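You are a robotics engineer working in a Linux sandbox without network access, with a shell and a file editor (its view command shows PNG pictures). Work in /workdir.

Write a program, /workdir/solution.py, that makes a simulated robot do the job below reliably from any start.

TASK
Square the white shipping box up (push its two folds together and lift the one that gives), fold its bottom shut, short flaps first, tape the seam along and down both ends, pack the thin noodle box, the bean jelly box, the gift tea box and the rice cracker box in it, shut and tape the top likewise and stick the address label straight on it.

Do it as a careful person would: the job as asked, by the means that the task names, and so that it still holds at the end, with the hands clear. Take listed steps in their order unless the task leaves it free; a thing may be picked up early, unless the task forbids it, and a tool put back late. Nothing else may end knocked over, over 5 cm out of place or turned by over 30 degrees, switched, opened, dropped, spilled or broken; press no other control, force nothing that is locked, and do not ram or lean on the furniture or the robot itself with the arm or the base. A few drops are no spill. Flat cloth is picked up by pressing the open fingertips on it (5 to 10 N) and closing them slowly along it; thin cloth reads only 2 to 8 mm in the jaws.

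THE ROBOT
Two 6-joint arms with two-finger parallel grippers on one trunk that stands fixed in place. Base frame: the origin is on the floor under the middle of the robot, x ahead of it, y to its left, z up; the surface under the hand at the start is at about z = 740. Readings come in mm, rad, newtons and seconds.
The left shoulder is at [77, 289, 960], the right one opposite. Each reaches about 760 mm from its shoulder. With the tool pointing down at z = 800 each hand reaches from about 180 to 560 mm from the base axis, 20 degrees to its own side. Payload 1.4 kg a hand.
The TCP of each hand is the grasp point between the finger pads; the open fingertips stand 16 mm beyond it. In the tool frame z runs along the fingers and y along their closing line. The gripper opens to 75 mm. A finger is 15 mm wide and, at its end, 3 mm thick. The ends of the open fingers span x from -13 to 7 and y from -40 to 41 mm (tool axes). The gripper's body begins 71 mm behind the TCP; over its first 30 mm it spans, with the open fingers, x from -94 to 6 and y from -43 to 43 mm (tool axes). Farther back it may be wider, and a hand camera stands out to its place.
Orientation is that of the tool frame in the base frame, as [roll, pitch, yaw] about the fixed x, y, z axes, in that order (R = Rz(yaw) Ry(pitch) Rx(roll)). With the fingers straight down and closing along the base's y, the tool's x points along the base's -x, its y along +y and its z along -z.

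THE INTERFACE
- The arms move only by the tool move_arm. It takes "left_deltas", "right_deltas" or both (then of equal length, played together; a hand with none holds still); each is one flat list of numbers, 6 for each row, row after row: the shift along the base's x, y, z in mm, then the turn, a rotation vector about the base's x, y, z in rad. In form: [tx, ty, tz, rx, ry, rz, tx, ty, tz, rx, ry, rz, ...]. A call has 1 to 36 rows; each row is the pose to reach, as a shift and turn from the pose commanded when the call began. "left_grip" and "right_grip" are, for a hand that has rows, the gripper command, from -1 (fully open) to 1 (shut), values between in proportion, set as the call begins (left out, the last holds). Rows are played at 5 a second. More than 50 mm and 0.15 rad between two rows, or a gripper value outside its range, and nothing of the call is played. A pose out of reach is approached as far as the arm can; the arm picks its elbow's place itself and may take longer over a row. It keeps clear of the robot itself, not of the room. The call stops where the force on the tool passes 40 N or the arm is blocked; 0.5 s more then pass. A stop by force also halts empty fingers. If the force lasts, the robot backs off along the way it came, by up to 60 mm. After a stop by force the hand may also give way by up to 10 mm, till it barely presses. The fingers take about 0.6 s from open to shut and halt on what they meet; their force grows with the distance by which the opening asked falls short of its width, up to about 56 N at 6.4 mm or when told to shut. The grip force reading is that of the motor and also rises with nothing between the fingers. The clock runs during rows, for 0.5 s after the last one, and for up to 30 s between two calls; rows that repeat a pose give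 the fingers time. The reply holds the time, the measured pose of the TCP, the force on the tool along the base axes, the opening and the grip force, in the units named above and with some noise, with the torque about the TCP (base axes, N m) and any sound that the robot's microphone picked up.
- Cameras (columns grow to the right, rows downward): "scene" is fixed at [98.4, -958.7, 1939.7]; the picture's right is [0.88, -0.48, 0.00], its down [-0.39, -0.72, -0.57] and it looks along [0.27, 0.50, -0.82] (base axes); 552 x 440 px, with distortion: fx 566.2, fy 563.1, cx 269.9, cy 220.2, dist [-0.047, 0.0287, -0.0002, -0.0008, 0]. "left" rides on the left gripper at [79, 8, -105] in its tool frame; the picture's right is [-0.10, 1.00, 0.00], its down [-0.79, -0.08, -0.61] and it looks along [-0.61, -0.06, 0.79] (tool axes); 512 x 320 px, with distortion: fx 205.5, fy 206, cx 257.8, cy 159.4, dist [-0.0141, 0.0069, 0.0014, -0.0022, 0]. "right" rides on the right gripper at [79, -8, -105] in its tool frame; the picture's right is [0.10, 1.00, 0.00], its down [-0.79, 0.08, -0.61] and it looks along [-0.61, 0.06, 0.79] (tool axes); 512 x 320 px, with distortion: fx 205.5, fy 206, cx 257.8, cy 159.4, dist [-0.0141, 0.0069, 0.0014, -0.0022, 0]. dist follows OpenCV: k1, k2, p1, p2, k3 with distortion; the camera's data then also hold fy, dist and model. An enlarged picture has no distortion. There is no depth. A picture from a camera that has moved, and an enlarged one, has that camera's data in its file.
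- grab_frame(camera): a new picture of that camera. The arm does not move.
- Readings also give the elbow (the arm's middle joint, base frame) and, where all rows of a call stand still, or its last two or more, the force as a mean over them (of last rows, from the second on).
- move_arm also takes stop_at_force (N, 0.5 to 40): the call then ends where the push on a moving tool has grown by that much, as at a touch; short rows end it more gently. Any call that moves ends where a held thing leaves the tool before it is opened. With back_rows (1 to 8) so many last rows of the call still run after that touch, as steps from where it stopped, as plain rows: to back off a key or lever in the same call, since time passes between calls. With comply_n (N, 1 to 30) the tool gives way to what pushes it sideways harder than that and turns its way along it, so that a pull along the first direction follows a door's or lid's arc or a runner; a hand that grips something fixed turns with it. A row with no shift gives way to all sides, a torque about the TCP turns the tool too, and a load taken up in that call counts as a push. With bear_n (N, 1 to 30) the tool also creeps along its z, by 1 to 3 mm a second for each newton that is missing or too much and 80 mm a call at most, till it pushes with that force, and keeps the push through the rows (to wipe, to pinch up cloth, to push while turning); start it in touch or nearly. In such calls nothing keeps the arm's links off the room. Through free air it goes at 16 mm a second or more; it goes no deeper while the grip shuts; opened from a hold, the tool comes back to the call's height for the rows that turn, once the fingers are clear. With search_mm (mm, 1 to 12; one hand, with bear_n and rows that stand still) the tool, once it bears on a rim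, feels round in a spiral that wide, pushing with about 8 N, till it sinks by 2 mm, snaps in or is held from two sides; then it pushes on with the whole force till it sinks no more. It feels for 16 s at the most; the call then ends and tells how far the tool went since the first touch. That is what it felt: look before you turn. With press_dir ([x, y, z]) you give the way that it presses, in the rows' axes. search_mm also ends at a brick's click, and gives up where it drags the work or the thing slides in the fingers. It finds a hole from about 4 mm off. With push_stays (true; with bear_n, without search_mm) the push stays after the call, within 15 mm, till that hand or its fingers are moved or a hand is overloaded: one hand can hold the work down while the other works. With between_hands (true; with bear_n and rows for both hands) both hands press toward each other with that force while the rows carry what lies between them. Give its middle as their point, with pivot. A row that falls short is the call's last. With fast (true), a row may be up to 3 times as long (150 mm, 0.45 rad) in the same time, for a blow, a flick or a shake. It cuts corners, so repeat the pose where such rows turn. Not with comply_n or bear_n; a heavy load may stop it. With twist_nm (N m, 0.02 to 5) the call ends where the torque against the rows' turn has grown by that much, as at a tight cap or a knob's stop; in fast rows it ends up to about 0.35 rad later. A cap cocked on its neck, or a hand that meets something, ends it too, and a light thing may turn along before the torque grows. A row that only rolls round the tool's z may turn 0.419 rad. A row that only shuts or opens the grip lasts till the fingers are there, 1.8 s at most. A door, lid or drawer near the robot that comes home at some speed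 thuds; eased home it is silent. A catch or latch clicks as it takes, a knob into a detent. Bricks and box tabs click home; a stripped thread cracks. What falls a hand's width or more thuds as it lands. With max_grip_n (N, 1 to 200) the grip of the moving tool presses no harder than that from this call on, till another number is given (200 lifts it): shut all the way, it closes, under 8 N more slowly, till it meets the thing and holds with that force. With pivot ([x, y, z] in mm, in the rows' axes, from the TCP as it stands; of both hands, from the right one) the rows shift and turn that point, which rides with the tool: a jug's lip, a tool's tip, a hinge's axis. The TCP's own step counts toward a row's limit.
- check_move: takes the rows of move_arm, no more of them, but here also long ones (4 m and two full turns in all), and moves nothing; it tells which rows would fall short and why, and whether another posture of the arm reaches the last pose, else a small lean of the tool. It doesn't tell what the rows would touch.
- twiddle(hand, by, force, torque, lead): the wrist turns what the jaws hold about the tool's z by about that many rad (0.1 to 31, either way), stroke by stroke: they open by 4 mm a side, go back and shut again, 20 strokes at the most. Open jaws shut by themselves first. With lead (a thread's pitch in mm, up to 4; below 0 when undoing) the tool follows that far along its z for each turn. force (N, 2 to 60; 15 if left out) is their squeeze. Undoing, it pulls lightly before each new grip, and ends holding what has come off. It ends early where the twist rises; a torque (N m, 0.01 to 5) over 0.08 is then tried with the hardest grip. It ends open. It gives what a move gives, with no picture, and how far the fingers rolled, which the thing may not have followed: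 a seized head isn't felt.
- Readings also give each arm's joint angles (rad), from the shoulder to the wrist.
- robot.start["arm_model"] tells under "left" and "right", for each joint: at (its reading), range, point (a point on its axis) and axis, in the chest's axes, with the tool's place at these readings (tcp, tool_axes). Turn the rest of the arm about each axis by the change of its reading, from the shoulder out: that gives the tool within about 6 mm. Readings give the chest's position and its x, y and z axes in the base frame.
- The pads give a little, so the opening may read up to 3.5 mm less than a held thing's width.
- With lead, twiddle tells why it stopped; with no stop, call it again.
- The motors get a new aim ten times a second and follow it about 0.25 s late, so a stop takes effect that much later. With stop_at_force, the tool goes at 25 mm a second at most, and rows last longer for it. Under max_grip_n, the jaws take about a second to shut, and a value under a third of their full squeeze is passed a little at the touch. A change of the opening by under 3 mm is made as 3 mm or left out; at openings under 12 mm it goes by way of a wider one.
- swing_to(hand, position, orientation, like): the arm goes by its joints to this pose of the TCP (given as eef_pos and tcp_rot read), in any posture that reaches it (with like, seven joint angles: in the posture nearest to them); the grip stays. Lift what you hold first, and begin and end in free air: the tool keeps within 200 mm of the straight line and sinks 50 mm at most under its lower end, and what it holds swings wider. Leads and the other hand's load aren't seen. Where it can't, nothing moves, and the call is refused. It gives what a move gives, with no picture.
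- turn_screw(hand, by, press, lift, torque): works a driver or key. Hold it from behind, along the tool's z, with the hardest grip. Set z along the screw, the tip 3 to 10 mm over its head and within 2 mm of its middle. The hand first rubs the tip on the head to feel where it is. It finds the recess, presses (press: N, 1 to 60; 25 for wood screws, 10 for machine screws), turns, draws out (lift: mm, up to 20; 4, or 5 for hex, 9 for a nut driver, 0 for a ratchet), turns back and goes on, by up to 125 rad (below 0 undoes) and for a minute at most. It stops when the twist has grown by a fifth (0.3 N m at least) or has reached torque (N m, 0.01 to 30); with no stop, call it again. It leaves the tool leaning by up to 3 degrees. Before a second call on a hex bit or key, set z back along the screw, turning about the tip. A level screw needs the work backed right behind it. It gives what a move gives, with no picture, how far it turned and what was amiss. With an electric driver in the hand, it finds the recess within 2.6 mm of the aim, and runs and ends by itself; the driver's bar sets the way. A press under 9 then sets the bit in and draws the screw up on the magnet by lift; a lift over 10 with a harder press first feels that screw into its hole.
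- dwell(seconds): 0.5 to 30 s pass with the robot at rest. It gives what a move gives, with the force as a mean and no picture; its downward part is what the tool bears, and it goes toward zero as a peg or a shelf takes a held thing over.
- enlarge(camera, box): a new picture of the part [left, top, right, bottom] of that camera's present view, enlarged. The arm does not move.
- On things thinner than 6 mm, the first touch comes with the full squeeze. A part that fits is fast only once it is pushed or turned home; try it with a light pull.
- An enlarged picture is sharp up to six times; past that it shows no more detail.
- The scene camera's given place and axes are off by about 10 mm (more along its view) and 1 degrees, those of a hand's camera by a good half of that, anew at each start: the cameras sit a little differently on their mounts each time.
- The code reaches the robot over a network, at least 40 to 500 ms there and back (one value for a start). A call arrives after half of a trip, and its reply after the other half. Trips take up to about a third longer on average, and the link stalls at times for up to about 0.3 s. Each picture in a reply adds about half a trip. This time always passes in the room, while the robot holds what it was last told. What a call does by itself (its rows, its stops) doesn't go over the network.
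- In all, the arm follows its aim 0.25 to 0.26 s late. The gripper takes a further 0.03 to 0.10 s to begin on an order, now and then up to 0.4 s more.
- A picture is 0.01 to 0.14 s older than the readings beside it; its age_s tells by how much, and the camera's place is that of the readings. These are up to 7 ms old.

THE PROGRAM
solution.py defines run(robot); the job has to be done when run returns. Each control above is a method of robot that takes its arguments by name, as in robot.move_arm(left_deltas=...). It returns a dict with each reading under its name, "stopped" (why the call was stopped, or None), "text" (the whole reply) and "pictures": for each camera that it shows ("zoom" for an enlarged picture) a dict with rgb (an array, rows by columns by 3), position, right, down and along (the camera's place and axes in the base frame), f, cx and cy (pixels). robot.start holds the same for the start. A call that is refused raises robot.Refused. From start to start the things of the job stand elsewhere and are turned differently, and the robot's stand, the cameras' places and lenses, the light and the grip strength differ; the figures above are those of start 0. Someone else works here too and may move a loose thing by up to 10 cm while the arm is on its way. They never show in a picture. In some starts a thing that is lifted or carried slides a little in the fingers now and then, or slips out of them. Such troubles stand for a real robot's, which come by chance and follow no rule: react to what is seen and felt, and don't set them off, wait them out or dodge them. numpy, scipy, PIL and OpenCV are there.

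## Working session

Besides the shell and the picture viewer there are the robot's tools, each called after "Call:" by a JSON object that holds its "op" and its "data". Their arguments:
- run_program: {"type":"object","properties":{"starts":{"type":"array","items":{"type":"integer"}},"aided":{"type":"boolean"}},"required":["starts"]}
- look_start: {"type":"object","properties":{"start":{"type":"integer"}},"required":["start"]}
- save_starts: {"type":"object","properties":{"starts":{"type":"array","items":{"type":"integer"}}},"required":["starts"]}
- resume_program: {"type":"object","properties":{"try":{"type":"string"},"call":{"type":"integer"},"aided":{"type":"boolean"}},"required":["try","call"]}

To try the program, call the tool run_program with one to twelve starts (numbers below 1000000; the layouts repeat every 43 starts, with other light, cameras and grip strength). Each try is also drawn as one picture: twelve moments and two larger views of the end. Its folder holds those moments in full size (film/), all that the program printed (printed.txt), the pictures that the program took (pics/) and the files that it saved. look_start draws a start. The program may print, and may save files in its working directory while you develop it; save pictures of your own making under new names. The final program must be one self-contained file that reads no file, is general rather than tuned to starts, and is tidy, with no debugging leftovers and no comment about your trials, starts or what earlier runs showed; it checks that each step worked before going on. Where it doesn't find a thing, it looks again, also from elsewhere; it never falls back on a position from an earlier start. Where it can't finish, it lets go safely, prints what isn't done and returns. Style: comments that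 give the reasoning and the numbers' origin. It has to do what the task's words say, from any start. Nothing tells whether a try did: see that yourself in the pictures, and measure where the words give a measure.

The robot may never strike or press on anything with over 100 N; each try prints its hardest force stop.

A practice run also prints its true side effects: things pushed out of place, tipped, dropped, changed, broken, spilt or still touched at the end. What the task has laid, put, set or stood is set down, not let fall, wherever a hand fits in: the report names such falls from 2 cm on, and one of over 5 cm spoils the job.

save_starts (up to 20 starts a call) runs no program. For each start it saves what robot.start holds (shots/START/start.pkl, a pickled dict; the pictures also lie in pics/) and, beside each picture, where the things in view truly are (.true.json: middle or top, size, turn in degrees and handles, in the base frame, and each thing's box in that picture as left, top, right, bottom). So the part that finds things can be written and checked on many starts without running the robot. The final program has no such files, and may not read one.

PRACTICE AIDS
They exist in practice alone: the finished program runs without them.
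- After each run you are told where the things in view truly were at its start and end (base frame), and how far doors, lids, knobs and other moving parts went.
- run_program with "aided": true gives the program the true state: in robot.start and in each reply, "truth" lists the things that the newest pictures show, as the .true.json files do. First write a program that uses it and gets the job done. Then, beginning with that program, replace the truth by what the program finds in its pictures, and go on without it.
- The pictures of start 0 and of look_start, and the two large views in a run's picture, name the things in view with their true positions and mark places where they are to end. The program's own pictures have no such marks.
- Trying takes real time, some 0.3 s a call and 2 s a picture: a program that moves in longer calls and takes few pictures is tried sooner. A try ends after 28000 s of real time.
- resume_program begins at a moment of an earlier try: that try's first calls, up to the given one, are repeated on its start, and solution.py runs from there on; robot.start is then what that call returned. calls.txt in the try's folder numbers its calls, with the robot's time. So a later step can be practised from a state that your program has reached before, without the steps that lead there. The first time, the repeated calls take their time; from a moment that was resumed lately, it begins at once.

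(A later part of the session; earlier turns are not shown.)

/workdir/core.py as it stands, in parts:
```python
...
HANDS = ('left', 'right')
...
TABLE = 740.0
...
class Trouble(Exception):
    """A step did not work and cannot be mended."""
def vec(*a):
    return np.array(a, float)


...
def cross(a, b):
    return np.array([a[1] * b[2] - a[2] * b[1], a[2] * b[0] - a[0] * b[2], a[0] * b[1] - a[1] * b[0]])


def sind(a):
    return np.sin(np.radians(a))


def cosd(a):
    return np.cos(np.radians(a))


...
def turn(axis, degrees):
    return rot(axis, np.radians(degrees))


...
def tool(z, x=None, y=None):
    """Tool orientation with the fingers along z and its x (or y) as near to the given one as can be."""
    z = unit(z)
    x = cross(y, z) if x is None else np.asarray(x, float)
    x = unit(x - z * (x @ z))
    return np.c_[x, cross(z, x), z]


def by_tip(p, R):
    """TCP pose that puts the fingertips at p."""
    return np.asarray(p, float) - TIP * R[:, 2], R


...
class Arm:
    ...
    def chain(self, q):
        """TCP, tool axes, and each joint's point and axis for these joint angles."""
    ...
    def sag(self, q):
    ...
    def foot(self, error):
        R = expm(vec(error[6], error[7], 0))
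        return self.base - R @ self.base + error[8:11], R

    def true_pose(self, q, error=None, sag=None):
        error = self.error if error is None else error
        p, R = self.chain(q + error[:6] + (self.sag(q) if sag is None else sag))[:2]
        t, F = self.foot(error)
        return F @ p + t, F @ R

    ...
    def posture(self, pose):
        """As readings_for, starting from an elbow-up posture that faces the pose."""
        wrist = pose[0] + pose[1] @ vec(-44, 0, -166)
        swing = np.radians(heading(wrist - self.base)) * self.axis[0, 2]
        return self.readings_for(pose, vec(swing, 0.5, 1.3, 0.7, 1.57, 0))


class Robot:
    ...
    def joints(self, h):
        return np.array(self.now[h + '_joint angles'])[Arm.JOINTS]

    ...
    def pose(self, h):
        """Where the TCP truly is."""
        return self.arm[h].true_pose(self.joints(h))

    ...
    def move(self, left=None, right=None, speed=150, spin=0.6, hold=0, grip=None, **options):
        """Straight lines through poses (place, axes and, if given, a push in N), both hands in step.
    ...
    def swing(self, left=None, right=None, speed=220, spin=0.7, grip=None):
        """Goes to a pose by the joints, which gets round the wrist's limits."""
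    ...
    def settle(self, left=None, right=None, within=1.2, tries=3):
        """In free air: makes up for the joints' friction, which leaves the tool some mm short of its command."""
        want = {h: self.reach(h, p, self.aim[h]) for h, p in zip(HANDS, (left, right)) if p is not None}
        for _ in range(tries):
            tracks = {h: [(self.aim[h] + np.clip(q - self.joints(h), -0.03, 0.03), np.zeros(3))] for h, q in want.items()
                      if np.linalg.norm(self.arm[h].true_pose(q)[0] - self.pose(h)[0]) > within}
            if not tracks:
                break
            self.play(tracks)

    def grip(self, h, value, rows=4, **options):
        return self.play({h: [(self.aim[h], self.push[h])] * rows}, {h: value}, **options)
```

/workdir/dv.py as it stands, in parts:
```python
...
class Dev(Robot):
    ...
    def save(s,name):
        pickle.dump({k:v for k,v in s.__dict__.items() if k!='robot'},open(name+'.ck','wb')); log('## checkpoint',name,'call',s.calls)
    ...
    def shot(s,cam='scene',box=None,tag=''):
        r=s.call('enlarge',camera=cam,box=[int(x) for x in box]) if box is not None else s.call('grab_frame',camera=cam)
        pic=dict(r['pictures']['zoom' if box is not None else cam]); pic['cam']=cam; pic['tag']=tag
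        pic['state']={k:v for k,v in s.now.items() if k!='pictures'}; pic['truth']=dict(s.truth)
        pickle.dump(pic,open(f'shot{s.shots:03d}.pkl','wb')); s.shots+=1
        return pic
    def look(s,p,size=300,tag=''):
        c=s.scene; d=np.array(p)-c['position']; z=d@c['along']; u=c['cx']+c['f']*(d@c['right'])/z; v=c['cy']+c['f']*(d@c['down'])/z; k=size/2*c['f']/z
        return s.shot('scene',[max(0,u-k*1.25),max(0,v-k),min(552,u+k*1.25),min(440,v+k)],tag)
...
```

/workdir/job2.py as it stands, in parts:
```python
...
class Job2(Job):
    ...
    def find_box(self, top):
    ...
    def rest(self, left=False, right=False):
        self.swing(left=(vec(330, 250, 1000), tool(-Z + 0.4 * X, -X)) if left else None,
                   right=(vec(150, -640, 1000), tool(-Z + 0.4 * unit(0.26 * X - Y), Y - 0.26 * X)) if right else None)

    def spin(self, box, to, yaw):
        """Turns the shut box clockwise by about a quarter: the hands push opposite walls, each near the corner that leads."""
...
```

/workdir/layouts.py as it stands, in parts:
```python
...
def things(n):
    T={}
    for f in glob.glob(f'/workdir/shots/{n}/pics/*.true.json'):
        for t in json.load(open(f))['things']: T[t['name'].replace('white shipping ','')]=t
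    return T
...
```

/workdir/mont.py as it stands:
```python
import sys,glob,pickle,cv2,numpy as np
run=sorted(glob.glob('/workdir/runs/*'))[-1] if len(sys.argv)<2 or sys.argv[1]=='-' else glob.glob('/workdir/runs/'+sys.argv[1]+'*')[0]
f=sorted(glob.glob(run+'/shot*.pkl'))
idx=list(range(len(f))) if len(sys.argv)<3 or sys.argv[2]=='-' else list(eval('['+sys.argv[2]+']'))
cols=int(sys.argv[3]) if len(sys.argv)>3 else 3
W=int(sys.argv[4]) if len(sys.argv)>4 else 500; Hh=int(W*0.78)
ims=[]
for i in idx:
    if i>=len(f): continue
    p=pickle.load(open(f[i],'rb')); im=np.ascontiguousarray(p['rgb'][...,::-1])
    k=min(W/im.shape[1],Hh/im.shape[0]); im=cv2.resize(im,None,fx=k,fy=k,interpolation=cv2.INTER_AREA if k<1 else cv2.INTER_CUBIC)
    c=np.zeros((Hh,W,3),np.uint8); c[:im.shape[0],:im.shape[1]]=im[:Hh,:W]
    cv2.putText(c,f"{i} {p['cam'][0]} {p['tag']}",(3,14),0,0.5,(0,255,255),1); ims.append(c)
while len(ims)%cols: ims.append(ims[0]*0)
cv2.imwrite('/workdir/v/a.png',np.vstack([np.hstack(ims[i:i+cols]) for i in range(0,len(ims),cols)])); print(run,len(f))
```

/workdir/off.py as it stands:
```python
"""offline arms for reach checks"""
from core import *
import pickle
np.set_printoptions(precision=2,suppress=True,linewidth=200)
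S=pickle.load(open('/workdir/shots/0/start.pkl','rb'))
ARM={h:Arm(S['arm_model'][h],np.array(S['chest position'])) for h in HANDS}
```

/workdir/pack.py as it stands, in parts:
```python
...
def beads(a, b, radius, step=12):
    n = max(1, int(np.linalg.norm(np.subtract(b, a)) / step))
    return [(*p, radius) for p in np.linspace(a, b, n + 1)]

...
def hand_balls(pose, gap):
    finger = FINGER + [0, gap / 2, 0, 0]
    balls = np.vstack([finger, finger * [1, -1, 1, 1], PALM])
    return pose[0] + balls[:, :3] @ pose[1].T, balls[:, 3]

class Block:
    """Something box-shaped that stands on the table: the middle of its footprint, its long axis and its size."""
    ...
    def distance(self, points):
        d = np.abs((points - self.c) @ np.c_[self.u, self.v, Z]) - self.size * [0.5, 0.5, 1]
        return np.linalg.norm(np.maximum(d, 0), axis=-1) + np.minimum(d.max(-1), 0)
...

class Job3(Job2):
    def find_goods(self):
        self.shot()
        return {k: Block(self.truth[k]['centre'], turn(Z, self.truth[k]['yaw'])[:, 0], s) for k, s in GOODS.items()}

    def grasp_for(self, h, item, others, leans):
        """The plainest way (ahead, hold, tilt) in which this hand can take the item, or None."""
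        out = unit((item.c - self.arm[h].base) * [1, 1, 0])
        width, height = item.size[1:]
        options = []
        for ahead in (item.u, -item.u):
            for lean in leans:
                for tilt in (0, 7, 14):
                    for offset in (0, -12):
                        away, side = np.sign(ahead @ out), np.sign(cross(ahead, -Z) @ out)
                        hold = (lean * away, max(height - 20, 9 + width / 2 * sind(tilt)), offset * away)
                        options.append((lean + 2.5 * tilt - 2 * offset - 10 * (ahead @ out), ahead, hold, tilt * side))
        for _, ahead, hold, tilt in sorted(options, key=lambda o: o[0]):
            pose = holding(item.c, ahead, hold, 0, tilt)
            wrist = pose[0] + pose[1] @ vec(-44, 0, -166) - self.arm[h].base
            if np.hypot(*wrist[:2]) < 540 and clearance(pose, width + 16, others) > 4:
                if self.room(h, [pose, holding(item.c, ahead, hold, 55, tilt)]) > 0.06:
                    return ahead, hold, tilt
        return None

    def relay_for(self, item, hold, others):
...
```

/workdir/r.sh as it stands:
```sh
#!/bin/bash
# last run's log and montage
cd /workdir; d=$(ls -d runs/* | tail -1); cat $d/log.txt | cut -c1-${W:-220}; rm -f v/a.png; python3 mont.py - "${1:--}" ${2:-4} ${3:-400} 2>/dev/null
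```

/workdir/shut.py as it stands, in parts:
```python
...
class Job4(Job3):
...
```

View /workdir/v/a.png

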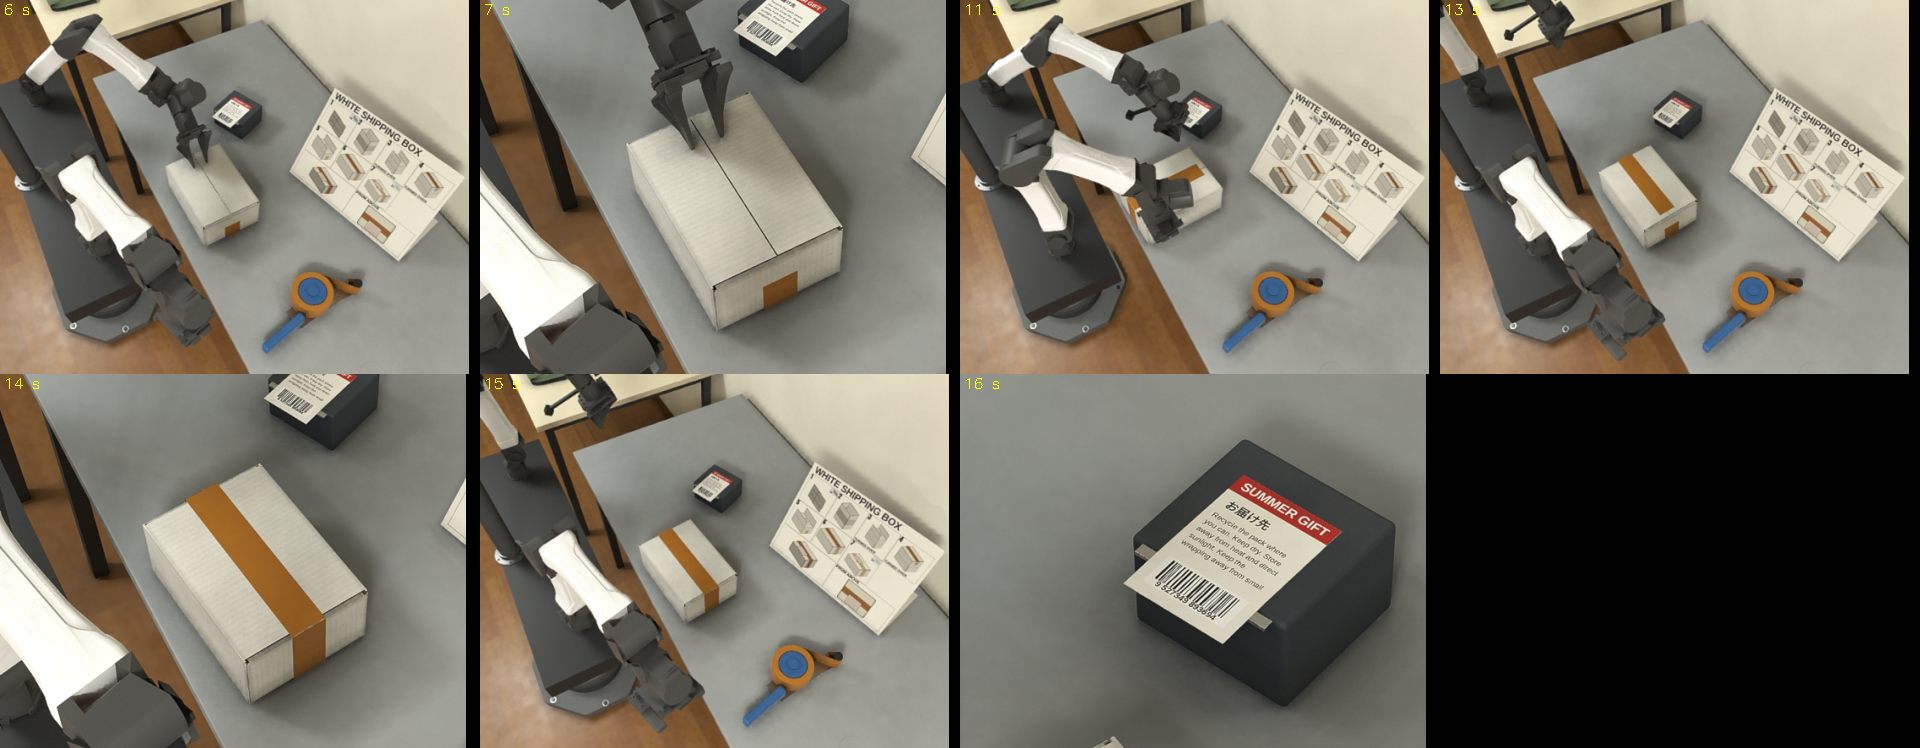

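```bash
cd /workdir; ./r.sh 17,18,19 3 660 >/dev/null; cat runs/057_start0/calls.txt | tail -3 | cut -c1-100
```

```text
498 952.1 s grab_frame
499 953.5 s move_arm
500 956.1 s move_arm
```

View /workdir/v/a.png

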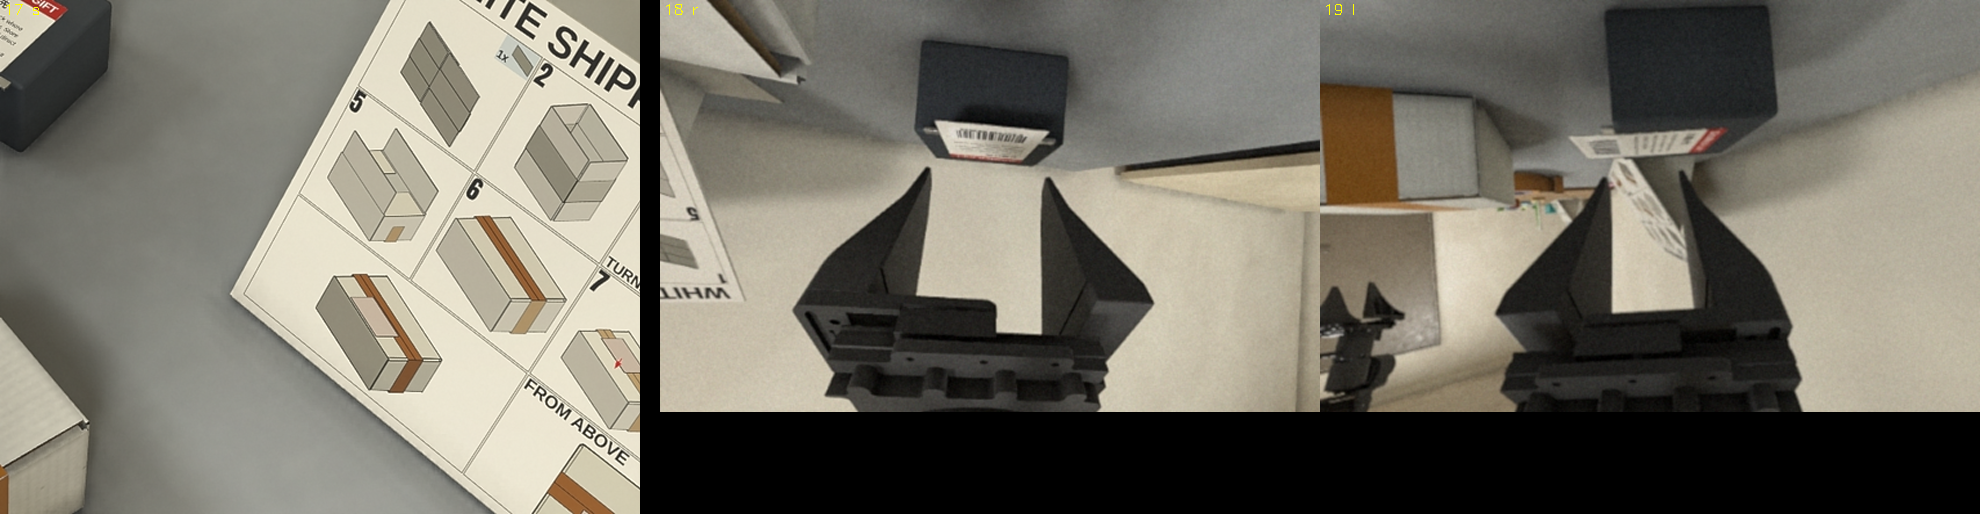

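```bash
cd /workdir && cat > t5.py <<'E'
from off import *
from layouts import things
def flat(tip,head,pitch,side):
    a=turn(Z,head)[:,0]
    return by_tip(tip,tool(cosd(pitch)*a-sind(pitch)*Z,side*cross(Z,a)))
for n in range(20):
    T=things(n)
    if 'address label' not in T: print(n,'none'); continue
    l=T['address label']; c=vec(*l['centre']); hd=l['yaw']+90; a=turn(Z,hd)[:,0]
    s=f'{n:2d} {c[:2]} {hd:4.0f} '
    for h in HANDS:
        s+=' | '+h[0]+' '+' '.join(f"{max(min(ARM[h].posture(flat(c-b*a,hd+d,p,side))[1] for b in (42,90)) for side in (-1,1)):5.2f}" for d,p in ((0,0),(0,15),(-20,10),(20,10)))
    print(s)
for h in HANDS:
  for hd in range(-120,121,15):
    a=turn(Z,hd)[:,0]
    print(h,hd,[round(float(ARM[h].posture(flat(vec(x,y,850)-42*a,hd,25,side))[1]),2) for x,y in ((360,-250),(440,-250),(360,-180),(440,-180)) for side in (-1,1)])
E
python3 t5.py
```

```text
 0 [597. -10.]   23  | l  0.19  0.29  0.54 -0.46 | r -0.23  0.23  0.29  0.13
 1 [575. 150.]    0  | l -0.31  0.16 -0.25  0.36 | r  0.42  0.49 -0.26  0.61
 2 [554.   1.]   14  | l  0.24  0.36  0.38 -0.09 | r -0.21  0.31  0.48 -0.07
 3 [529.  90.]  -20  | l -0.61 -0.14 -0.20 -0.03 | r  0.04 -0.09 -0.30  0.41
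 4 [675. -54.]   16  | l  0.41  0.00  0.64 -0.46 | r -0.03  0.40  0.46  0.30
 5 [641.  10.]  -26  | l -0.11  0.32  0.32  0.33 | r  0.19 -0.12 -0.67  0.55
 6 [593. 104.]   -6  | l -0.29  0.21 -0.10  0.37 | r  0.37  0.45 -0.24  0.61
 7 [617. -22.]    0  | l  0.20  0.68  0.29  0.30 | r  0.07  0.62  0.34  0.18
 8 [562.  60.]  -17  | l -0.31  0.09 -0.10  0.20 | r  0.18  0.29 -0.41  0.55
 9 [575.  29.]  -31  | l -0.31  0.11  0.17  0.06 | r -0.03 -0.28 -0.30  0.35
10 [513.  51.]   -7  | l -0.31  0.24 -0.27  0.33 | r  0.22  0.36 -0.05  0.36
11 [513.  44.]   12  | l -0.01  0.36  0.14  0.14 | r -0.13  0.46  0.32 -0.02
12 [497.  94.]   13  | l -0.19  0.37 -0.04  0.14 | r -0.00  0.60  0.27  0.10
13 [527.  42.]   13  | l  0.03  0.37  0.19  0.14 | r -0.13  0.43  0.37 -0.01
14 [678. -18.]   27  | l  0.22 -0.24  0.57 -0.75 | r  0.01  0.43  0.40  0.46
15 [632.  54.]   24  | l  0.26  0.36  0.56 -0.25 | r  0.02  0.45  0.53  0.32
16 [651. 160.]  -19  | l -0.24  0.22  0.29  0.12 | r -0.14 -0.28 -0.87  0.27
17 [575.  50.]    0  | l -0.11  0.48  0.00  0.31 | r  0.20  0.58  0.22  0.29
18 [561. 116.]    0  | l -0.31  0.24 -0.22  0.38 | r  0.41  0.50 -0.15  0.48
19 [607.  39.]    3  | l  0.05  0.63  0.15  0.30 | r  0.18  0.70  0.32  0.28
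left -120 [-0.14, -0.3, -0.45, -0.45, 0.41, -0.49, -0.36, -0.7]
left -105 [0.6, -0.1, -0.1, -0.23, 0.53, -0.23, 0.48, -0.3]
left -90 [0.84, 0.18, 0.75, 0.1, 0.74, 0.11, 0.67, 0.01]
left -75 [0.69, 0.38, 0.75, 0.31, 0.75, 0.34, 0.82, 0.26]
left -60 [0.52, 0.55, 0.58, 0.48, 0.56, 0.52, 0.63, 0.44]
left -45 [0.35, 0.72, 0.42, 0.64, 0.39, 0.7, 0.46, 0.61]
left -30 [0.14, 0.79, 0.24, 0.83, 0.18, 0.81, 0.28, 0.79]
left -15 [-0.17, 0.56, -0.01, 0.66, -0.12, 0.58, 0.04, 0.69]
left 0 [-0.38, -0.22, -0.3, -0.24, -0.32, 0.43, -0.3, 0.49]
left 15 [-1.06, -0.59, -0.72, -0.59, -0.98, -0.31, -0.62, -0.31]
left 30 [-1.43, -0.88, -1.26, -0.96, -1.38, -0.59, -1.22, -0.67]
left 45 [-0.87, -1.06, -0.94, -1.17, -0.63, -0.8, -0.64, -0.88]
left 60 [-1.12, -1.21, -1.22, -1.32, -0.86, -0.98, -0.91, -1.06]
left 75 [-1.3, -1.33, -1.42, -1.45, -1.05, -1.11, -1.14, -1.2]
left 90 [-1.42, -1.42, -1.55, -1.55, -1.18, -1.2, -1.29, -1.31]
left 105 [-1.47, -1.47, -1.63, -1.62, -1.25, -1.26, -1.39, -1.39]
left 120 [-1.49, -1.49, -1.65, -1.65, -1.28, -1.28, -1.43, -1.43]
right -120 [-0.67, -0.48, -0.8, -0.95, -0.85, -1.02, -0.9, -0.95]
right -105 [-0.59, -0.31, -0.61, -0.85, -0.69, -0.88, -0.77, -0.92]
right -90 [-0.29, -1.49, -0.3, -1.43, -0.63, -0.31, -0.56, -0.51]
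right -75 [0.01, -0.06, -0.09, -1.38, -0.3, -0.12, -0.3, -1.4]
right -60 [0.37, -1.56, 0.42, -1.21, 0.04, -0.14, 0.06, -1.48]
right -45 [0.41, -1.09, 0.4, -0.55, 0.45, -1.41, 0.4, -0.95]
right -30 [0.41, -0.37, 0.5, -0.2, 0.4, -0.85, 0.43, -0.3]
right -15 [0.14, -0.22, 0.31, 0.04, 0.44, -0.3, 0.55, -0.02]
right 0 [-0.13, -2.51, 0.11, 0.0, 0.13, -0.19, 0.29, 0.07]
right 15 [-1.49, -0.19, 0.0, 0.11, -0.11, -0.31, 0.12, 0.08]
right 30 [-0.28, 0.06, 0.04, 0.31, -0.31, -0.09, 0.06, 0.22]
right 45 [-0.3, 0.39, -0.2, 0.5, -0.18, 0.15, 0.11, 0.45]
right 60 [-0.92, 0.4, -0.54, 0.4, -0.3, 0.43, -0.3, 0.47]
right 75 [-1.46, 0.46, -1.2, 0.42, -0.91, 0.4, -0.72, 0.4]
right 90 [-0.11, 0.09, -1.38, -0.09, -1.45, 0.42, -1.33, 0.27]
right 105 [-1.48, -0.22, -1.43, -0.3, -0.12, 0.01, -0.18, -0.3]
right 120 [-0.29, -0.38, -0.71, -0.61, -0.14, -0.31, -0.31, -0.46]
```

```bash
cd /workdir && cat > solution.py <<'E'
import sys; sys.path.insert(0,'/workdir')
from shut import *
def flat(tip,a,pitch,side=-1): return by_tip(tip,tool(cosd(pitch)*a-sind(pitch)*Z,side*cross(Z,a)))
def run(robot):
    b=Job4(robot,'/workdir/runs/057_start0/taped.ck'); box=Box((387.5,-250),turn(Z,-84.1)[:,0],104.5)
    L=vec(597,-10,815); a=turn(Z,23)[:,0]
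    def rep(tag,p):
        b.look(p,260,tag); b.rep(tag,'left'); log('   ',[t for t in b.now['truth'] if 'label' in t['name']])
    pitch=15; at=lambda d,up=0: flat(L-d*a+(up+(d-42)*np.tan(np.radians(pitch)))*Z,a,pitch)
    b.swing(left=at(95,60),grip={'left':0.2}); b.move(left=at(75)); b.settle(left=at(75)); b.move(left=at(42),speed=40); b.settle(left=at(42)); rep('open',L); b.shot('left')
    b.grip('left',1,8,max_grip_n=20); rep('shut',L); b.save('grip')
    b.move(left=at(52,12),speed=20); rep('peel',L)
    b.move(left=at(100,50),speed=30); rep('off',L-60*a+50*Z); b.shot('left')
    tip=box.at(-42,-42,70)
    b.swing(left=flat(tip,box.u,25)); rep('over',tip); b.shot('left'); b.save('over')
E
python3 dry.py 2>&1 | tail -3
```

```text
    raise Trouble(f'the {h} hand cannot reach {np.round(pose[0])} ({room:.2f}, {np.round(end, 2).tolist()})')
core.Trouble: the left hand cannot reach [495. -53. 893.] (-0.27, [0.96, 0.81, 1.62, 0.02, 2.81, 2.33])
```

Call:
{"op": "resume_program", "data": {"try": "057_start0", "call": 488, "aided": true}}

```text
start 0: the program crashed; ended at 935 s after 0 calls; force stops 0; side effects: none; picture: runs/058_start0/film.png
truly, at the start (base frame, mm): white shipping box middle [407.0, -203.0, 742.0], turned -99.0 degrees; thin noodle box middle [559.0, 148.0, 754.0], turned -15.0 degrees; white shipping box inside top [363.0, -196.0, 828.0], turned -99.0 degrees; bean jelly box middle [393.0, -26.0, 755.0], turned -8.0 degrees; gift tea box middle [407.0, 55.0, 760.0], turned -1.0 degrees; rice cracker box middle [396.0, 154.0, 760.0], turned -90.0 degrees; address label middle [597.0, -10.0, 815.0], turned -67.0 degrees; white shipping box left bottom flap middle [324.0, -154.0, 749.0], turned to 0.0 degrees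 (shut 90.0, open 0.0); white shipping box front bottom flap middle [315.0, -188.0, 742.0], turned to 0.0 degrees (shut 90.0, open 0.0); white shipping box left wall middle [413.0, -168.0, 749.0], turned to 2.0 degrees (shut 90.0, open 0.0); white shipping box back bottom flap middle [287.0, -355.0, 752.0], turned to 0.0 degrees (shut 90.0, open 0.0); white shipping box back wall middle [380.0, -371.0, 752.0], turned to 178.0 degrees (shut 90.0, open 0.0); white shipping box left top flap middle [502.0, -183.0, 749.0], turned to 0.0 degrees (shut 90.0, open 0.0); white shipping box front top flap middle [500.0, -218.0, 742.0], turned to 0.0 degrees (shut 90.0, open 0.0); white shipping box right bottom flap middle [285.0, -391.0, 745.0], turned to -0.0 degrees (shut 90.0, open 0.0); white shipping box right wall middle [374.0, -405.0, 745.0], turned to 2.0 degrees (shut 90.0, open 0.0)
truly, at the end (base frame, mm): white shipping box middle [474.0, -241.0, 792.0], turned -84.0 degrees; address label middle [597.0, -10.0, 815.0], turned -67.0 degrees; blue tape gun middle [460.0, -657.0, 769.0], turned 12.0 degrees; white shipping box right wall middle [400.0, -371.0, 792.0], turned to 89.8 degrees (shut 90.0, open 0.0); white shipping box right top flap middle [396.0, -328.0, 839.0], turned to 90.0 degrees (shut 90.0, open 0.0); label feeder middle [621.0, 1.0, 777.0], turned -67.0 degrees
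truly, parts that move: white shipping box left bottom flap turns from 90 (shut) to 0 (open) degrees: 0 at the start, 0 to 0 on the way, 0 at the end; white shipping box front bottom flap turns from 90 (shut) to 0 (open) degrees: 0 at the start, 0 to 0 on the way, 0 at the end; white shipping box left wall turns from 90 (shut) to 0 (open) degrees: 2 at the start, 2 to 90.2 on the way, 89.8 at the end; white shipping box back bottom flap turns from 90 (shut) to 0 (open) degrees: 0 at the start, 0 to 90.2 on the way, 90 at the end; white shipping box back wall turns from 90 (shut) to 0 (open) degrees: 178 at the start, 89.8 to 178 on the way, 90.2 at the end; white shipping box left top flap turns from 90 (shut) to 0 (open) degrees: 0 at the start, 0 to 99.9 on the way, 90 at the end; white shipping box front top flap turns from 90 (shut) to 0 (open) degrees: 0 at the start, 0 to 90.3 on the way, 90.2 at the end; white shipping box right bottom flap turns from 90 (shut) to 0 (open) degrees: -0 at the start, -0 to 89.9 on the way, 89.7 at the end
Traceback (most recent call last):
  File "solution.py", line 10, in run
    b.swing(left=at(95,60),grip={'left':0.2}); b.move(left=at(75)); b.settle(left=at(75)); b.move(left=at(42),speed=40); b.settle(left=at(42)); rep('open',L); b.shot('left')
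    ~~~~~~~^^^^^^^^^^^^^^^^^^^^^^^^^^^^^^^^^^
  File "/workdir/core.py", line 308, in swing
    raise Trouble(f'the {h} hand cannot reach {np.round(pose[0])} ({room:.2f}, {np.round(end, 2).tolist()})')
core.Trouble: the left hand cannot reach [495. -53. 893.] (-0.27, [0.96, 0.81, 1.62, 0.02, 2.81, 2.33])
```

```bash
cd /workdir && sed -i 's/side=-1/side=1/' solution.py && cat >> solution.py <<'E'
def DRY():
    Job2.look=lambda s,*a:s.now.update(truth=[])
E
python3 dry.py 2>&1 | tail -3
```

```text
dry ok
```

Call:
{"op": "resume_program", "data": {"try": "057_start0", "call": 488, "aided": true}}

```text
start 0: the program ran to its end; ended at 967 s after 21 calls; force stops 0; side effects: none; picture: runs/059_start0/film.png
truly, at the start (base frame, mm): white shipping box middle [407.0, -203.0, 742.0], turned -99.0 degrees; thin noodle box middle [559.0, 148.0, 754.0], turned -15.0 degrees; white shipping box inside top [363.0, -196.0, 828.0], turned -99.0 degrees; bean jelly box middle [393.0, -26.0, 755.0], turned -8.0 degrees; gift tea box middle [407.0, 55.0, 760.0], turned -1.0 degrees; rice cracker box middle [396.0, 154.0, 760.0], turned -90.0 degrees; address label middle [597.0, -10.0, 815.0], turned -67.0 degrees; white shipping box left bottom flap middle [324.0, -154.0, 749.0], turned to 0.0 degrees (shut 90.0, open 0.0); white shipping box front bottom flap middle [315.0, -188.0, 742.0], turned to 0.0 degrees (shut 90.0, open 0.0); white shipping box left wall middle [413.0, -168.0, 749.0], turned to 2.0 degrees (shut 90.0, open 0.0); white shipping box back bottom flap middle [287.0, -355.0, 752.0], turned to 0.0 degrees (shut 90.0, open 0.0); white shipping box back wall middle [380.0, -371.0, 752.0], turned to 178.0 degrees (shut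 90.0, open 0.0); white shipping box left top flap middle [502.0, -183.0, 749.0], turned to 0.0 degrees (shut 90.0, open 0.0); white shipping box front top flap middle [500.0, -218.0, 742.0], turned to 0.0 degrees (shut 90.0, open 0.0); white shipping box right bottom flap middle [285.0, -391.0, 745.0], turned to -0.0 degrees (shut 90.0, open 0.0); white shipping box right wall middle [374.0, -405.0, 745.0], turned to 2.0 degrees (shut 90.0, open 0.0)
truly, at the end (base frame, mm): white shipping box middle [469.0, -232.0, 792.0], turned -82.0 degrees; address label middle [597.0, -10.0, 815.0], turned -67.0 degrees; white shipping box left top flap middle [372.0, -167.0, 839.0], turned to 89.9 degrees (shut 90.0, open 0.0); white shipping box back top flap middle [340.0, -251.0, 843.0], turned to 90.2 degrees (shut 90.0, open 0.0); white shipping box front top flap middle [427.0, -239.0, 843.0], turned to 90.2 degrees (shut 90.0, open 0.0); white shipping box back wall middle [297.0, -257.0, 792.0], turned to 90.2 degrees (shut 90.0, open 0.0); white shipping box left wall middle [366.0, -124.0, 792.0], turned to 89.8 degrees (shut 90.0, open 0.0); white shipping box right top flap middle [394.0, -323.0, 839.0], turned to 89.9 degrees (shut 90.0, open 0.0); white shipping box right wall middle [400.0, -365.0, 792.0], turned to 89.8 degrees (shut 90.0, open 0.0); label feeder middle [621.0, 1.0, 777.0], turned -67.0 degrees; blue tape gun middle [460.0, -657.0, 769.0], turned 12.0 degrees
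truly, parts that move: white shipping box left bottom flap turns from 90 (shut) to 0 (open) degrees: 0 at the start, 0 to 0 on the way, 0 at the end; white shipping box front bottom flap turns from 90 (shut) to 0 (open) degrees: 0 at the start, 0 to 0 on the way, 0 at the end; white shipping box left wall turns from 90 (shut) to 0 (open) degrees: 2 at the start, 2 to 89.8 on the way, 89.8 at the end; white shipping box back bottom flap turns from 90 (shut) to 0 (open) degrees: 0 at the start, 0 to 0 on the way, 0 at the end; white shipping box back wall turns from 90 (shut) to 0 (open) degrees: 178 at the start, 90.2 to 178 on the way, 90.2 at the end; white shipping box left top flap turns from 90 (shut) to 0 (open) degrees: 0 at the start, 0 to 90 on the way, 89.9 at the end; white shipping box front top flap turns from 90 (shut) to 0 (open) degrees: 0 at the start, 0 to 90.2 on the way, 90.2 at the end; white shipping box right bottom flap turns from 90 (shut) to 0 (open) degrees: -0 at the start, -0 to -0 on the way, -0 at the end
```

```bash
cd /workdir && W=200 ./r.sh - 4 480
```

```text
open t=947.9 l tip=[563.2 -36.5 847.8] e=[ 15.8 -40.  103.2] er=[-10.6 -13.4   1.1] F=[-3.7 -0.4 18.4] g=30.1
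    [{'name': 'address label', 'centre': [597.0, -10.0, 815.0], 'size': [76.0, 114.0, 0.0], 'yaw': -67.0, 'tilt': 0, 'foot_top_z': [814.0, 816.0]}, {'name': 'label feeder', 'centre': [621.0, 1.0, 777.
shut t=952.4 l tip=[563.5 -36.3 846.6] e=[ 16.1 -39.8 102.1] er=[-11.  -13.5   1.1] F=[-4.2 -0.2 18. ] g=0.0
    [{'name': 'address label', 'centre': [597.0, -10.0, 815.0], 'size': [76.0, 114.0, 0.0], 'yaw': -67.0, 'tilt': 0, 'foot_top_z': [814.0, 816.0]}, {'name': 'label feeder', 'centre': [621.0, 1.0, 777.
## checkpoint grip call 501
peel t=958.4 l tip=[557.4 -36.6 852. ] e=[ 8.2 -6.1 21.9] er=[-4.3 -3.3  0.6] F=[-1.2  6.1  5. ] g=0.0
    [{'name': 'address label', 'centre': [597.0, -10.0, 815.0], 'size': [76.0, 114.0, 0.0], 'yaw': -67.0, 'tilt': 0, 'foot_top_z': [814.0, 816.0]}, {'name': 'label feeder', 'centre': [621.0, 1.0, 777.
off t=961.8 l tip=[504.7 -48.7 873.6] e=[-0.2  0.4 -6.8] er=[ 0.6  0.6 -0.1] F=[ 0.7  0.8 -0.8] g=0.0
    [{'name': 'address label', 'centre': [597.0, -10.0, 815.0], 'size': [76.0, 114.0, 0.0], 'yaw': -67.0, 'tilt': 0, 'foot_top_z': [814.0, 816.0]}, {'name': 'label feeder', 'centre': [621.0, 1.0, 777.
over t=966.3 l tip=[ 342.9 -212.2  911.9] e=[ 1.5  0.3 -2.5] er=[0.1 0.1 0.3] F=[ 2.2 -3.6 -0.5] g=0.0
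    [{'name': 'address label', 'centre': [597.0, -10.0, 815.0], 'size': [76.0, 114.0, 0.0], 'yaw': -67.0, 'tilt': 0, 'foot_top_z': [814.0, 816.0]}, {'name': 'label feeder', 'centre': [621.0, 1.0, 777.
## checkpoint over call 509
/workdir/runs/059_start0 8
```

View /workdir/v/a.png

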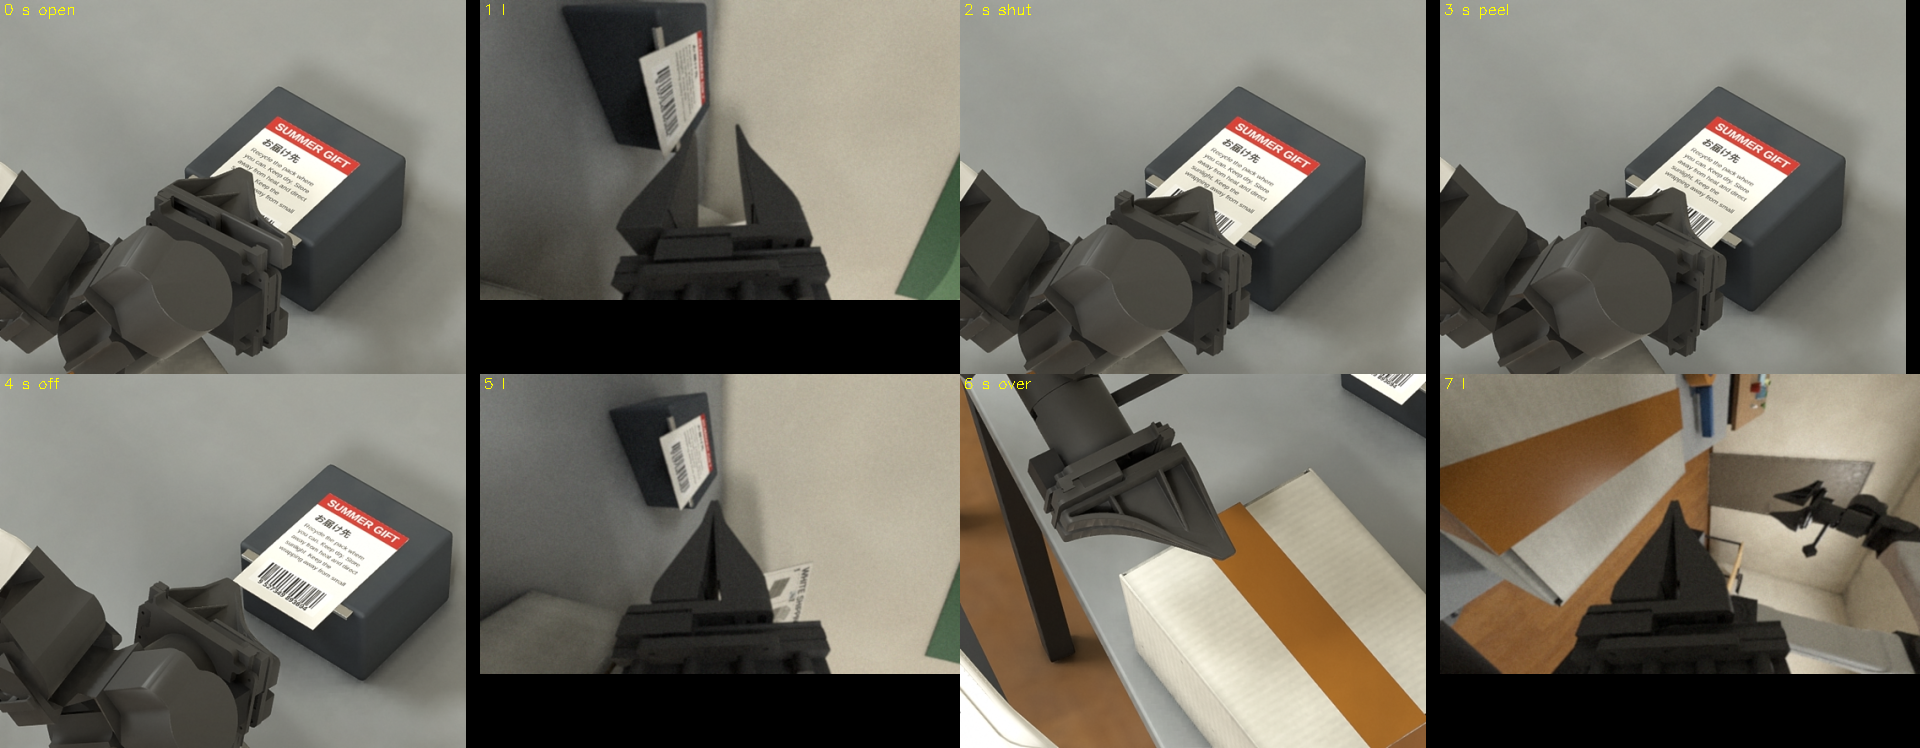

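```bash
cd /workdir && python3 - <<'E'
s=open('core.py').read()
s=s.replace("""        for _ in range(tries):
            tracks = {h: [(self.aim[h] + np.clip(q - self.joints(h), -0.03, 0.03), np.zeros(3))] for h, q in want.items()
                      if np.linalg.norm(self.arm[h].true_pose(q)[0] - self.pose(h)[0]) > within}
""","""        for _ in range(tries):
            miss = {h: np.linalg.norm(self.arm[h].true_pose(q)[0] - self.pose(h)[0]) for h, q in want.items()}
            if max(miss.values()) > 22:                             # far more than friction and a load explain
                raise Trouble('something is in the way of a hand')
            tracks = {h: [(self.aim[h] + np.clip(q - self.joints(h), -0.03, 0.03), np.zeros(3))] for h, q in want.items() if miss[h] > within}
""")
open('core.py','w').write(s)
s=open('pack.py').read()
s=s.replace("class Job3(Job2):\n","""class Job3(Job2):
    def arm_balls(self, h, pose, gap):
        \"\"\"The hand, wrist and forearm at this pose as balls, and the room that the joints have there.\"\"\"
        arm = self.arm[h]
        q, room = arm.posture(pose)
        p, R, points, axes = arm.chain(q + arm.error[:6] + arm.sag(q))
        wrist = p + R @ vec(-44, 0, -166)
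        out = axes[4] * np.sign(axes[4] @ (points[4] - wrist))
        links = np.array(beads(wrist + 25 * out, wrist + 52 * out, 32) + beads(wrist + 45 * out, points[3], 35) + beads(points[3], points[2], 38, 25))
        t, F = arm.foot(arm.error)
        centres, radii = hand_balls(pose, gap)
        return np.vstack([centres, links[:, :3] @ F.T + t]), np.r_[radii, links[:, 3]], room

    def spare(self, h, pose, gap, blocks):
        centres, radii, room = self.arm_balls(h, pose, gap)
        return min([(b.distance(centres) - radii).min() for b in blocks] + [(centres[:, 2] - radii - TABLE).min()]), room

""")
open('pack.py','w').write(s)
E
cat > t5.py <<'E'
from off import *
from layouts import things
from shut import *
class R: start=S
b=Job4(R)
def pinch(tip,a,slant,pitch,side=1):
    d=turn(Z,slant)@a
    return by_tip(tip,turn(cross(Z,a),pitch)@tool(d,side*cross(Z,d)))
for n in range(20):
    T=things(n); l=T['address label']; c=vec(*l['centre']); hd=l['yaw']+90; a=turn(Z,hd)[:,0]
    blocks=[Block((400,-220),X,(247,177,105)),Block(c+26*a,a,(118,120,75))]
    s=f'{n:2d} {c[:2]} {hd:4.0f} '
    for d in (0,-15,-30,-45,-60):
        r=[b.spare('left',pinch(c-k*a+up*Z,a,d,15),20,blocks) for k,up in ((42,0),(75,10),(95,50))]
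        s+=f' | {min(x[0] for x in r):4.0f} {min(x[1] for x in r):5.2f}'
    print(s)
for d in (15,0,-15,-30,-45,-60):
  for pitch in (25,35):
    print(d,pitch,[np.round(b.spare('left',pinch(vec(x-42,y+42,854),X,d,pitch),0,[Block((x,y),X,(247,177,105))]),2).tolist() for x,y in ((380,-270),(430,-270),(380,-180),(430,-180))])
E
python3 t5.py
```

```text
 0 [597. -10.]   23  |  -36  0.28 |  -19  0.49 |    4  0.63 |    9  0.37 |    8  0.19
 1 [575. 150.]    0  |   12  0.23 |   11  0.04 |   10 -0.06 |    9 -0.06 |    8  0.04
 2 [554.   1.]   14  |   -4  0.35 |   11  0.59 |   10  0.37 |    9  0.15 |    8 -0.00
 3 [529.  90.]  -20  |   12 -0.04 |   11 -0.12 |   10 -0.08 |    9  0.09 |    8  0.10
 4 [675. -54.]   16  |  -24 -0.11 |  -25  0.68 |  -17  0.74 |    5  0.59 |    8  0.46
 5 [641.  10.]  -26  |   12  0.39 |   11  0.37 |   10  0.42 |    9  0.38 |    8  0.18
 6 [593. 104.]   -6  |   12  0.28 |   11  0.13 |   10  0.06 |    9  0.08 |    8  0.18
 7 [617. -22.]    0  |   12  0.67 |   11  0.55 |   10  0.37 |    9  0.27 |    8  0.23
 8 [562.  60.]  -17  |   12  0.17 |   11  0.06 |   10  0.04 |    9  0.12 |    8  0.32
 9 [575.  29.]  -31  |   12  0.16 |   11  0.16 |   10  0.27 |    9  0.26 |    8 -0.30
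10 [513.  51.]   -7  |   12  0.29 |   11  0.04 |   10 -0.12 |    9 -0.18 |    8 -0.14
11 [513.  44.]   12  |   12  0.35 |   11  0.43 |   10  0.14 |    9 -0.09 |    8 -0.24
12 [497.  94.]   13  |   12  0.36 |   11  0.27 |   10 -0.04 |    9 -0.28 |    8 -0.31
13 [527.  42.]   13  |   12  0.36 |   11  0.48 |   10  0.19 |    9 -0.04 |    8 -0.18
14 [678. -18.]   27  |  -17 -0.24 |  -10  0.52 |  -15  0.79 |    8  0.63 |    8  0.45
15 [632.  54.]   24  |   12  0.35 |   11  0.59 |   10  0.53 |    9  0.31 |    8  0.16
16 [651. 160.]  -19  |   12  0.24 |   11  0.27 |   10  0.36 |    9  0.21 |    8 -0.30
17 [575.  50.]    0  |   12  0.52 |   11  0.28 |   10  0.11 |    9  0.03 |    8  0.02
18 [561. 116.]    0  |   12  0.30 |   11  0.08 |   10 -0.06 |    9 -0.10 |    8 -0.05
19 [607.  39.]    3  |   12  0.67 |   11  0.42 |   10  0.24 |    9  0.14 |    8  0.11
15 25 [[-1.98, -0.48], [-1.98, -0.48], [-1.98, -0.21], [-1.98, -0.19]]
15 35 [[6.64, -0.52], [6.64, -0.53], [6.64, -0.1], [6.64, -0.15]]
0 25 [[6.99, -0.1], [6.99, -0.13], [6.99, 0.45], [6.99, 0.5]]
0 35 [[7.42, -0.19], [7.42, -0.21], [7.42, 0.62], [7.42, 0.66]]
-15 25 [[6.52, 0.6], [6.52, 0.66], [6.52, 0.63], [6.52, 0.71]]
-15 35 [[6.79, 0.74], [6.79, 0.8], [6.79, 0.77], [6.79, 0.84]]
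-30 25 [[5.31, 0.83], [5.31, 0.92], [5.31, 0.84], [5.31, 0.84]]
-30 35 [[6.12, 0.95], [6.12, 1.03], [6.12, 1.0], [6.12, 1.09]]
-45 25 [[4.77, 0.76], [4.77, 0.79], [4.77, 0.51], [4.77, 0.55]]
-45 35 [[5.46, 0.98], [5.46, 1.01], [5.46, 0.75], [5.46, 0.79]]
-60 25 [[0.34, 0.5], [0.34, 0.56], [0.34, 0.26], [0.34, 0.33]]
-60 35 [[4.61, 0.66], [4.61, 0.72], [4.61, 0.45], [4.61, 0.52]]
```

```bash
cd /workdir && cat > solution.py <<'E'
import sys; sys.path.insert(0,'/workdir')
from shut import *
def pinch(tip,a,slant,pitch):
    d=turn(Z,slant)@a
    return by_tip(tip,turn(cross(Z,a),pitch)@tool(d,cross(Z,d)))
def run(robot):
    b=Job4(robot,'/workdir/runs/057_start0/taped.ck'); box=Box((387.5,-250),turn(Z,-84.1)[:,0],104.5)
    b.spin(box,vec(400,-250,740),-6); b.rest(True,True); box=b.find_box(104.5); b.save('along')
    L=vec(597,-10,815); a=turn(Z,23)[:,0]
    def rep(tag,p):
        b.look(p,260,tag); b.rep(tag,'left'); log('   ',[(t['centre'],t['yaw'],t.get('tilt'),t.get('foot_top_z')) for t in b.now['truth'] if 'label' in t['name']])
    at=lambda d,up=0: pinch(L-d*a+(up+(d-42)*0.2)*Z,a,-30,15)
    b.swing(left=at(95,60),grip={'left':0.2}); b.move(left=at(75)); b.settle(left=at(75)); b.move(left=at(42),speed=40); b.settle(left=at(42)); rep('open',L); b.shot('left')
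    b.grip('left',1,8,max_grip_n=20); rep('shut',L); b.save('grip')
    b.move(left=at(52,12),speed=20); rep('peel',L)
    b.move(left=at(100,60),speed=30); rep('off',L-60*a+50*Z); b.shot('left')
    a=box.u*np.sign(box.u[0]); tip=box.at(0,0,70)-42*a+42*cross(Z,a)
    b.swing(left=pinch(tip,a,-30,25)); rep('over',tip+40*a); b.shot('left'); b.save('over')
def DRY():
    Job2.look=lambda s,*a:s.now.update(truth=[]); Job2.find_box=lambda s,t:Box((400,-250),X,t)
E
python3 dry.py 2>&1 | tail -3
```

```text
dry ok
```

Call:
{"op": "resume_program", "data": {"try": "057_start0", "call": 488, "aided": true}}

```text
start 0: the program crashed; ended at 952 s after 6 calls; force stops 0; side effects: gift carton left top is still touched; picture: runs/060_start0/film.png
truly, at the start (base frame, mm): white shipping box middle [407.0, -203.0, 742.0], turned -99.0 degrees; thin noodle box middle [559.0, 148.0, 754.0], turned -15.0 degrees; white shipping box inside top [363.0, -196.0, 828.0], turned -99.0 degrees; bean jelly box middle [393.0, -26.0, 755.0], turned -8.0 degrees; gift tea box middle [407.0, 55.0, 760.0], turned -1.0 degrees; rice cracker box middle [396.0, 154.0, 760.0], turned -90.0 degrees; address label middle [597.0, -10.0, 815.0], turned -67.0 degrees; white shipping box left bottom flap middle [324.0, -154.0, 749.0], turned to 0.0 degrees (shut 90.0, open 0.0); white shipping box front bottom flap middle [315.0, -188.0, 742.0], turned to 0.0 degrees (shut 90.0, open 0.0); white shipping box left wall middle [413.0, -168.0, 749.0], turned to 2.0 degrees (shut 90.0, open 0.0); white shipping box back bottom flap middle [287.0, -355.0, 752.0], turned to 0.0 degrees (shut 90.0, open 0.0); white shipping box back wall middle [380.0, -371.0, 752.0],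 turned to 178.0 degrees (shut 90.0, open 0.0); white shipping box left top flap middle [502.0, -183.0, 749.0], turned to 0.0 degrees (shut 90.0, open 0.0); white shipping box front top flap middle [500.0, -218.0, 742.0], turned to 0.0 degrees (shut 90.0, open 0.0); white shipping box right bottom flap middle [285.0, -391.0, 745.0], turned to -0.0 degrees (shut 90.0, open 0.0); white shipping box right wall middle [374.0, -405.0, 745.0], turned to 2.0 degrees (shut 90.0, open 0.0)
truly, at the end (base frame, mm): white shipping box middle [490.0, -256.0, 792.0], turned -93.0 degrees; address label middle [597.0, -10.0, 815.0], turned -67.0 degrees; label feeder middle [621.0, 1.0, 777.0], turned -67.0 degrees; white shipping box left wall middle [409.0, -130.0, 792.0], turned to 89.8 degrees (shut 90.0, open 0.0); white shipping box left top flap middle [407.0, -173.0, 839.0], turned to 90.0 degrees (shut 90.0, open 0.0); white shipping box front top flap middle [446.0, -254.0, 843.0], turned to 90.2 degrees (shut 90.0, open 0.0); white shipping box back top flap middle [359.0, -250.0, 843.0], turned to 90.3 degrees (shut 90.0, open 0.0); white shipping box back wall middle [316.0, -247.0, 792.0], turned to 90.2 degrees (shut 90.0, open 0.0); white shipping box right top flap middle [399.0, -330.0, 839.0], turned to 90.0 degrees (shut 90.0, open 0.0); white shipping box right wall middle [397.0, -373.0, 792.0], turned to 89.8 degrees (shut 90.0, open 0.0); blue tape gun middle [460.0, -657.0, 769.0], turned 12.0 degrees
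truly, parts that move: white shipping box left bottom flap turns from 90 (shut) to 0 (open) degrees: 0 at the start, 0 to 0 on the way, 0 at the end; white shipping box front bottom flap turns from 90 (shut) to 0 (open) degrees: 0 at the start, 0 to 0 on the way, 0 at the end; white shipping box left wall turns from 90 (shut) to 0 (open) degrees: 2 at the start, 2 to 89.8 on the way, 89.8 at the end; white shipping box back bottom flap turns from 90 (shut) to 0 (open) degrees: 0 at the start, 0 to 0 on the way, 0 at the end; white shipping box back wall turns from 90 (shut) to 0 (open) degrees: 178 at the start, 90.2 to 178 on the way, 90.2 at the end; white shipping box left top flap turns from 90 (shut) to 0 (open) degrees: 0 at the start, 0 to 90 on the way, 90 at the end; white shipping box front top flap turns from 90 (shut) to 0 (open) degrees: 0 at the start, 0 to 90.2 on the way, 90.2 at the end; white shipping box right bottom flap turns from 90 (shut) to 0 (open) degrees: -0 at the start, -0 to -0 on the way, -0 at the end
Traceback (most recent call last):
  File "solution.py", line 13, in run
    b.swing(left=at(95,60),grip={'left':0.2}); b.move(left=at(75)); b.settle(left=at(75)); b.move(left=at(42),speed=40); b.settle(left=at(42)); rep('open',L); b.shot('left')
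                                                                    ~~~~~~~~^^^^^^^^^^^^^
  File "/workdir/core.py", line 325, in settle
    raise Trouble('something is in the way of a hand')
core.Trouble: something is in the way of a hand
```

```bash
cd /workdir && sed -i 's/vec(400,-250,740),-6)/vec(400,-250,740),84)/' solution.py && python3 dry.py 2>&1 | tail -3
```

```text
dry ok
```

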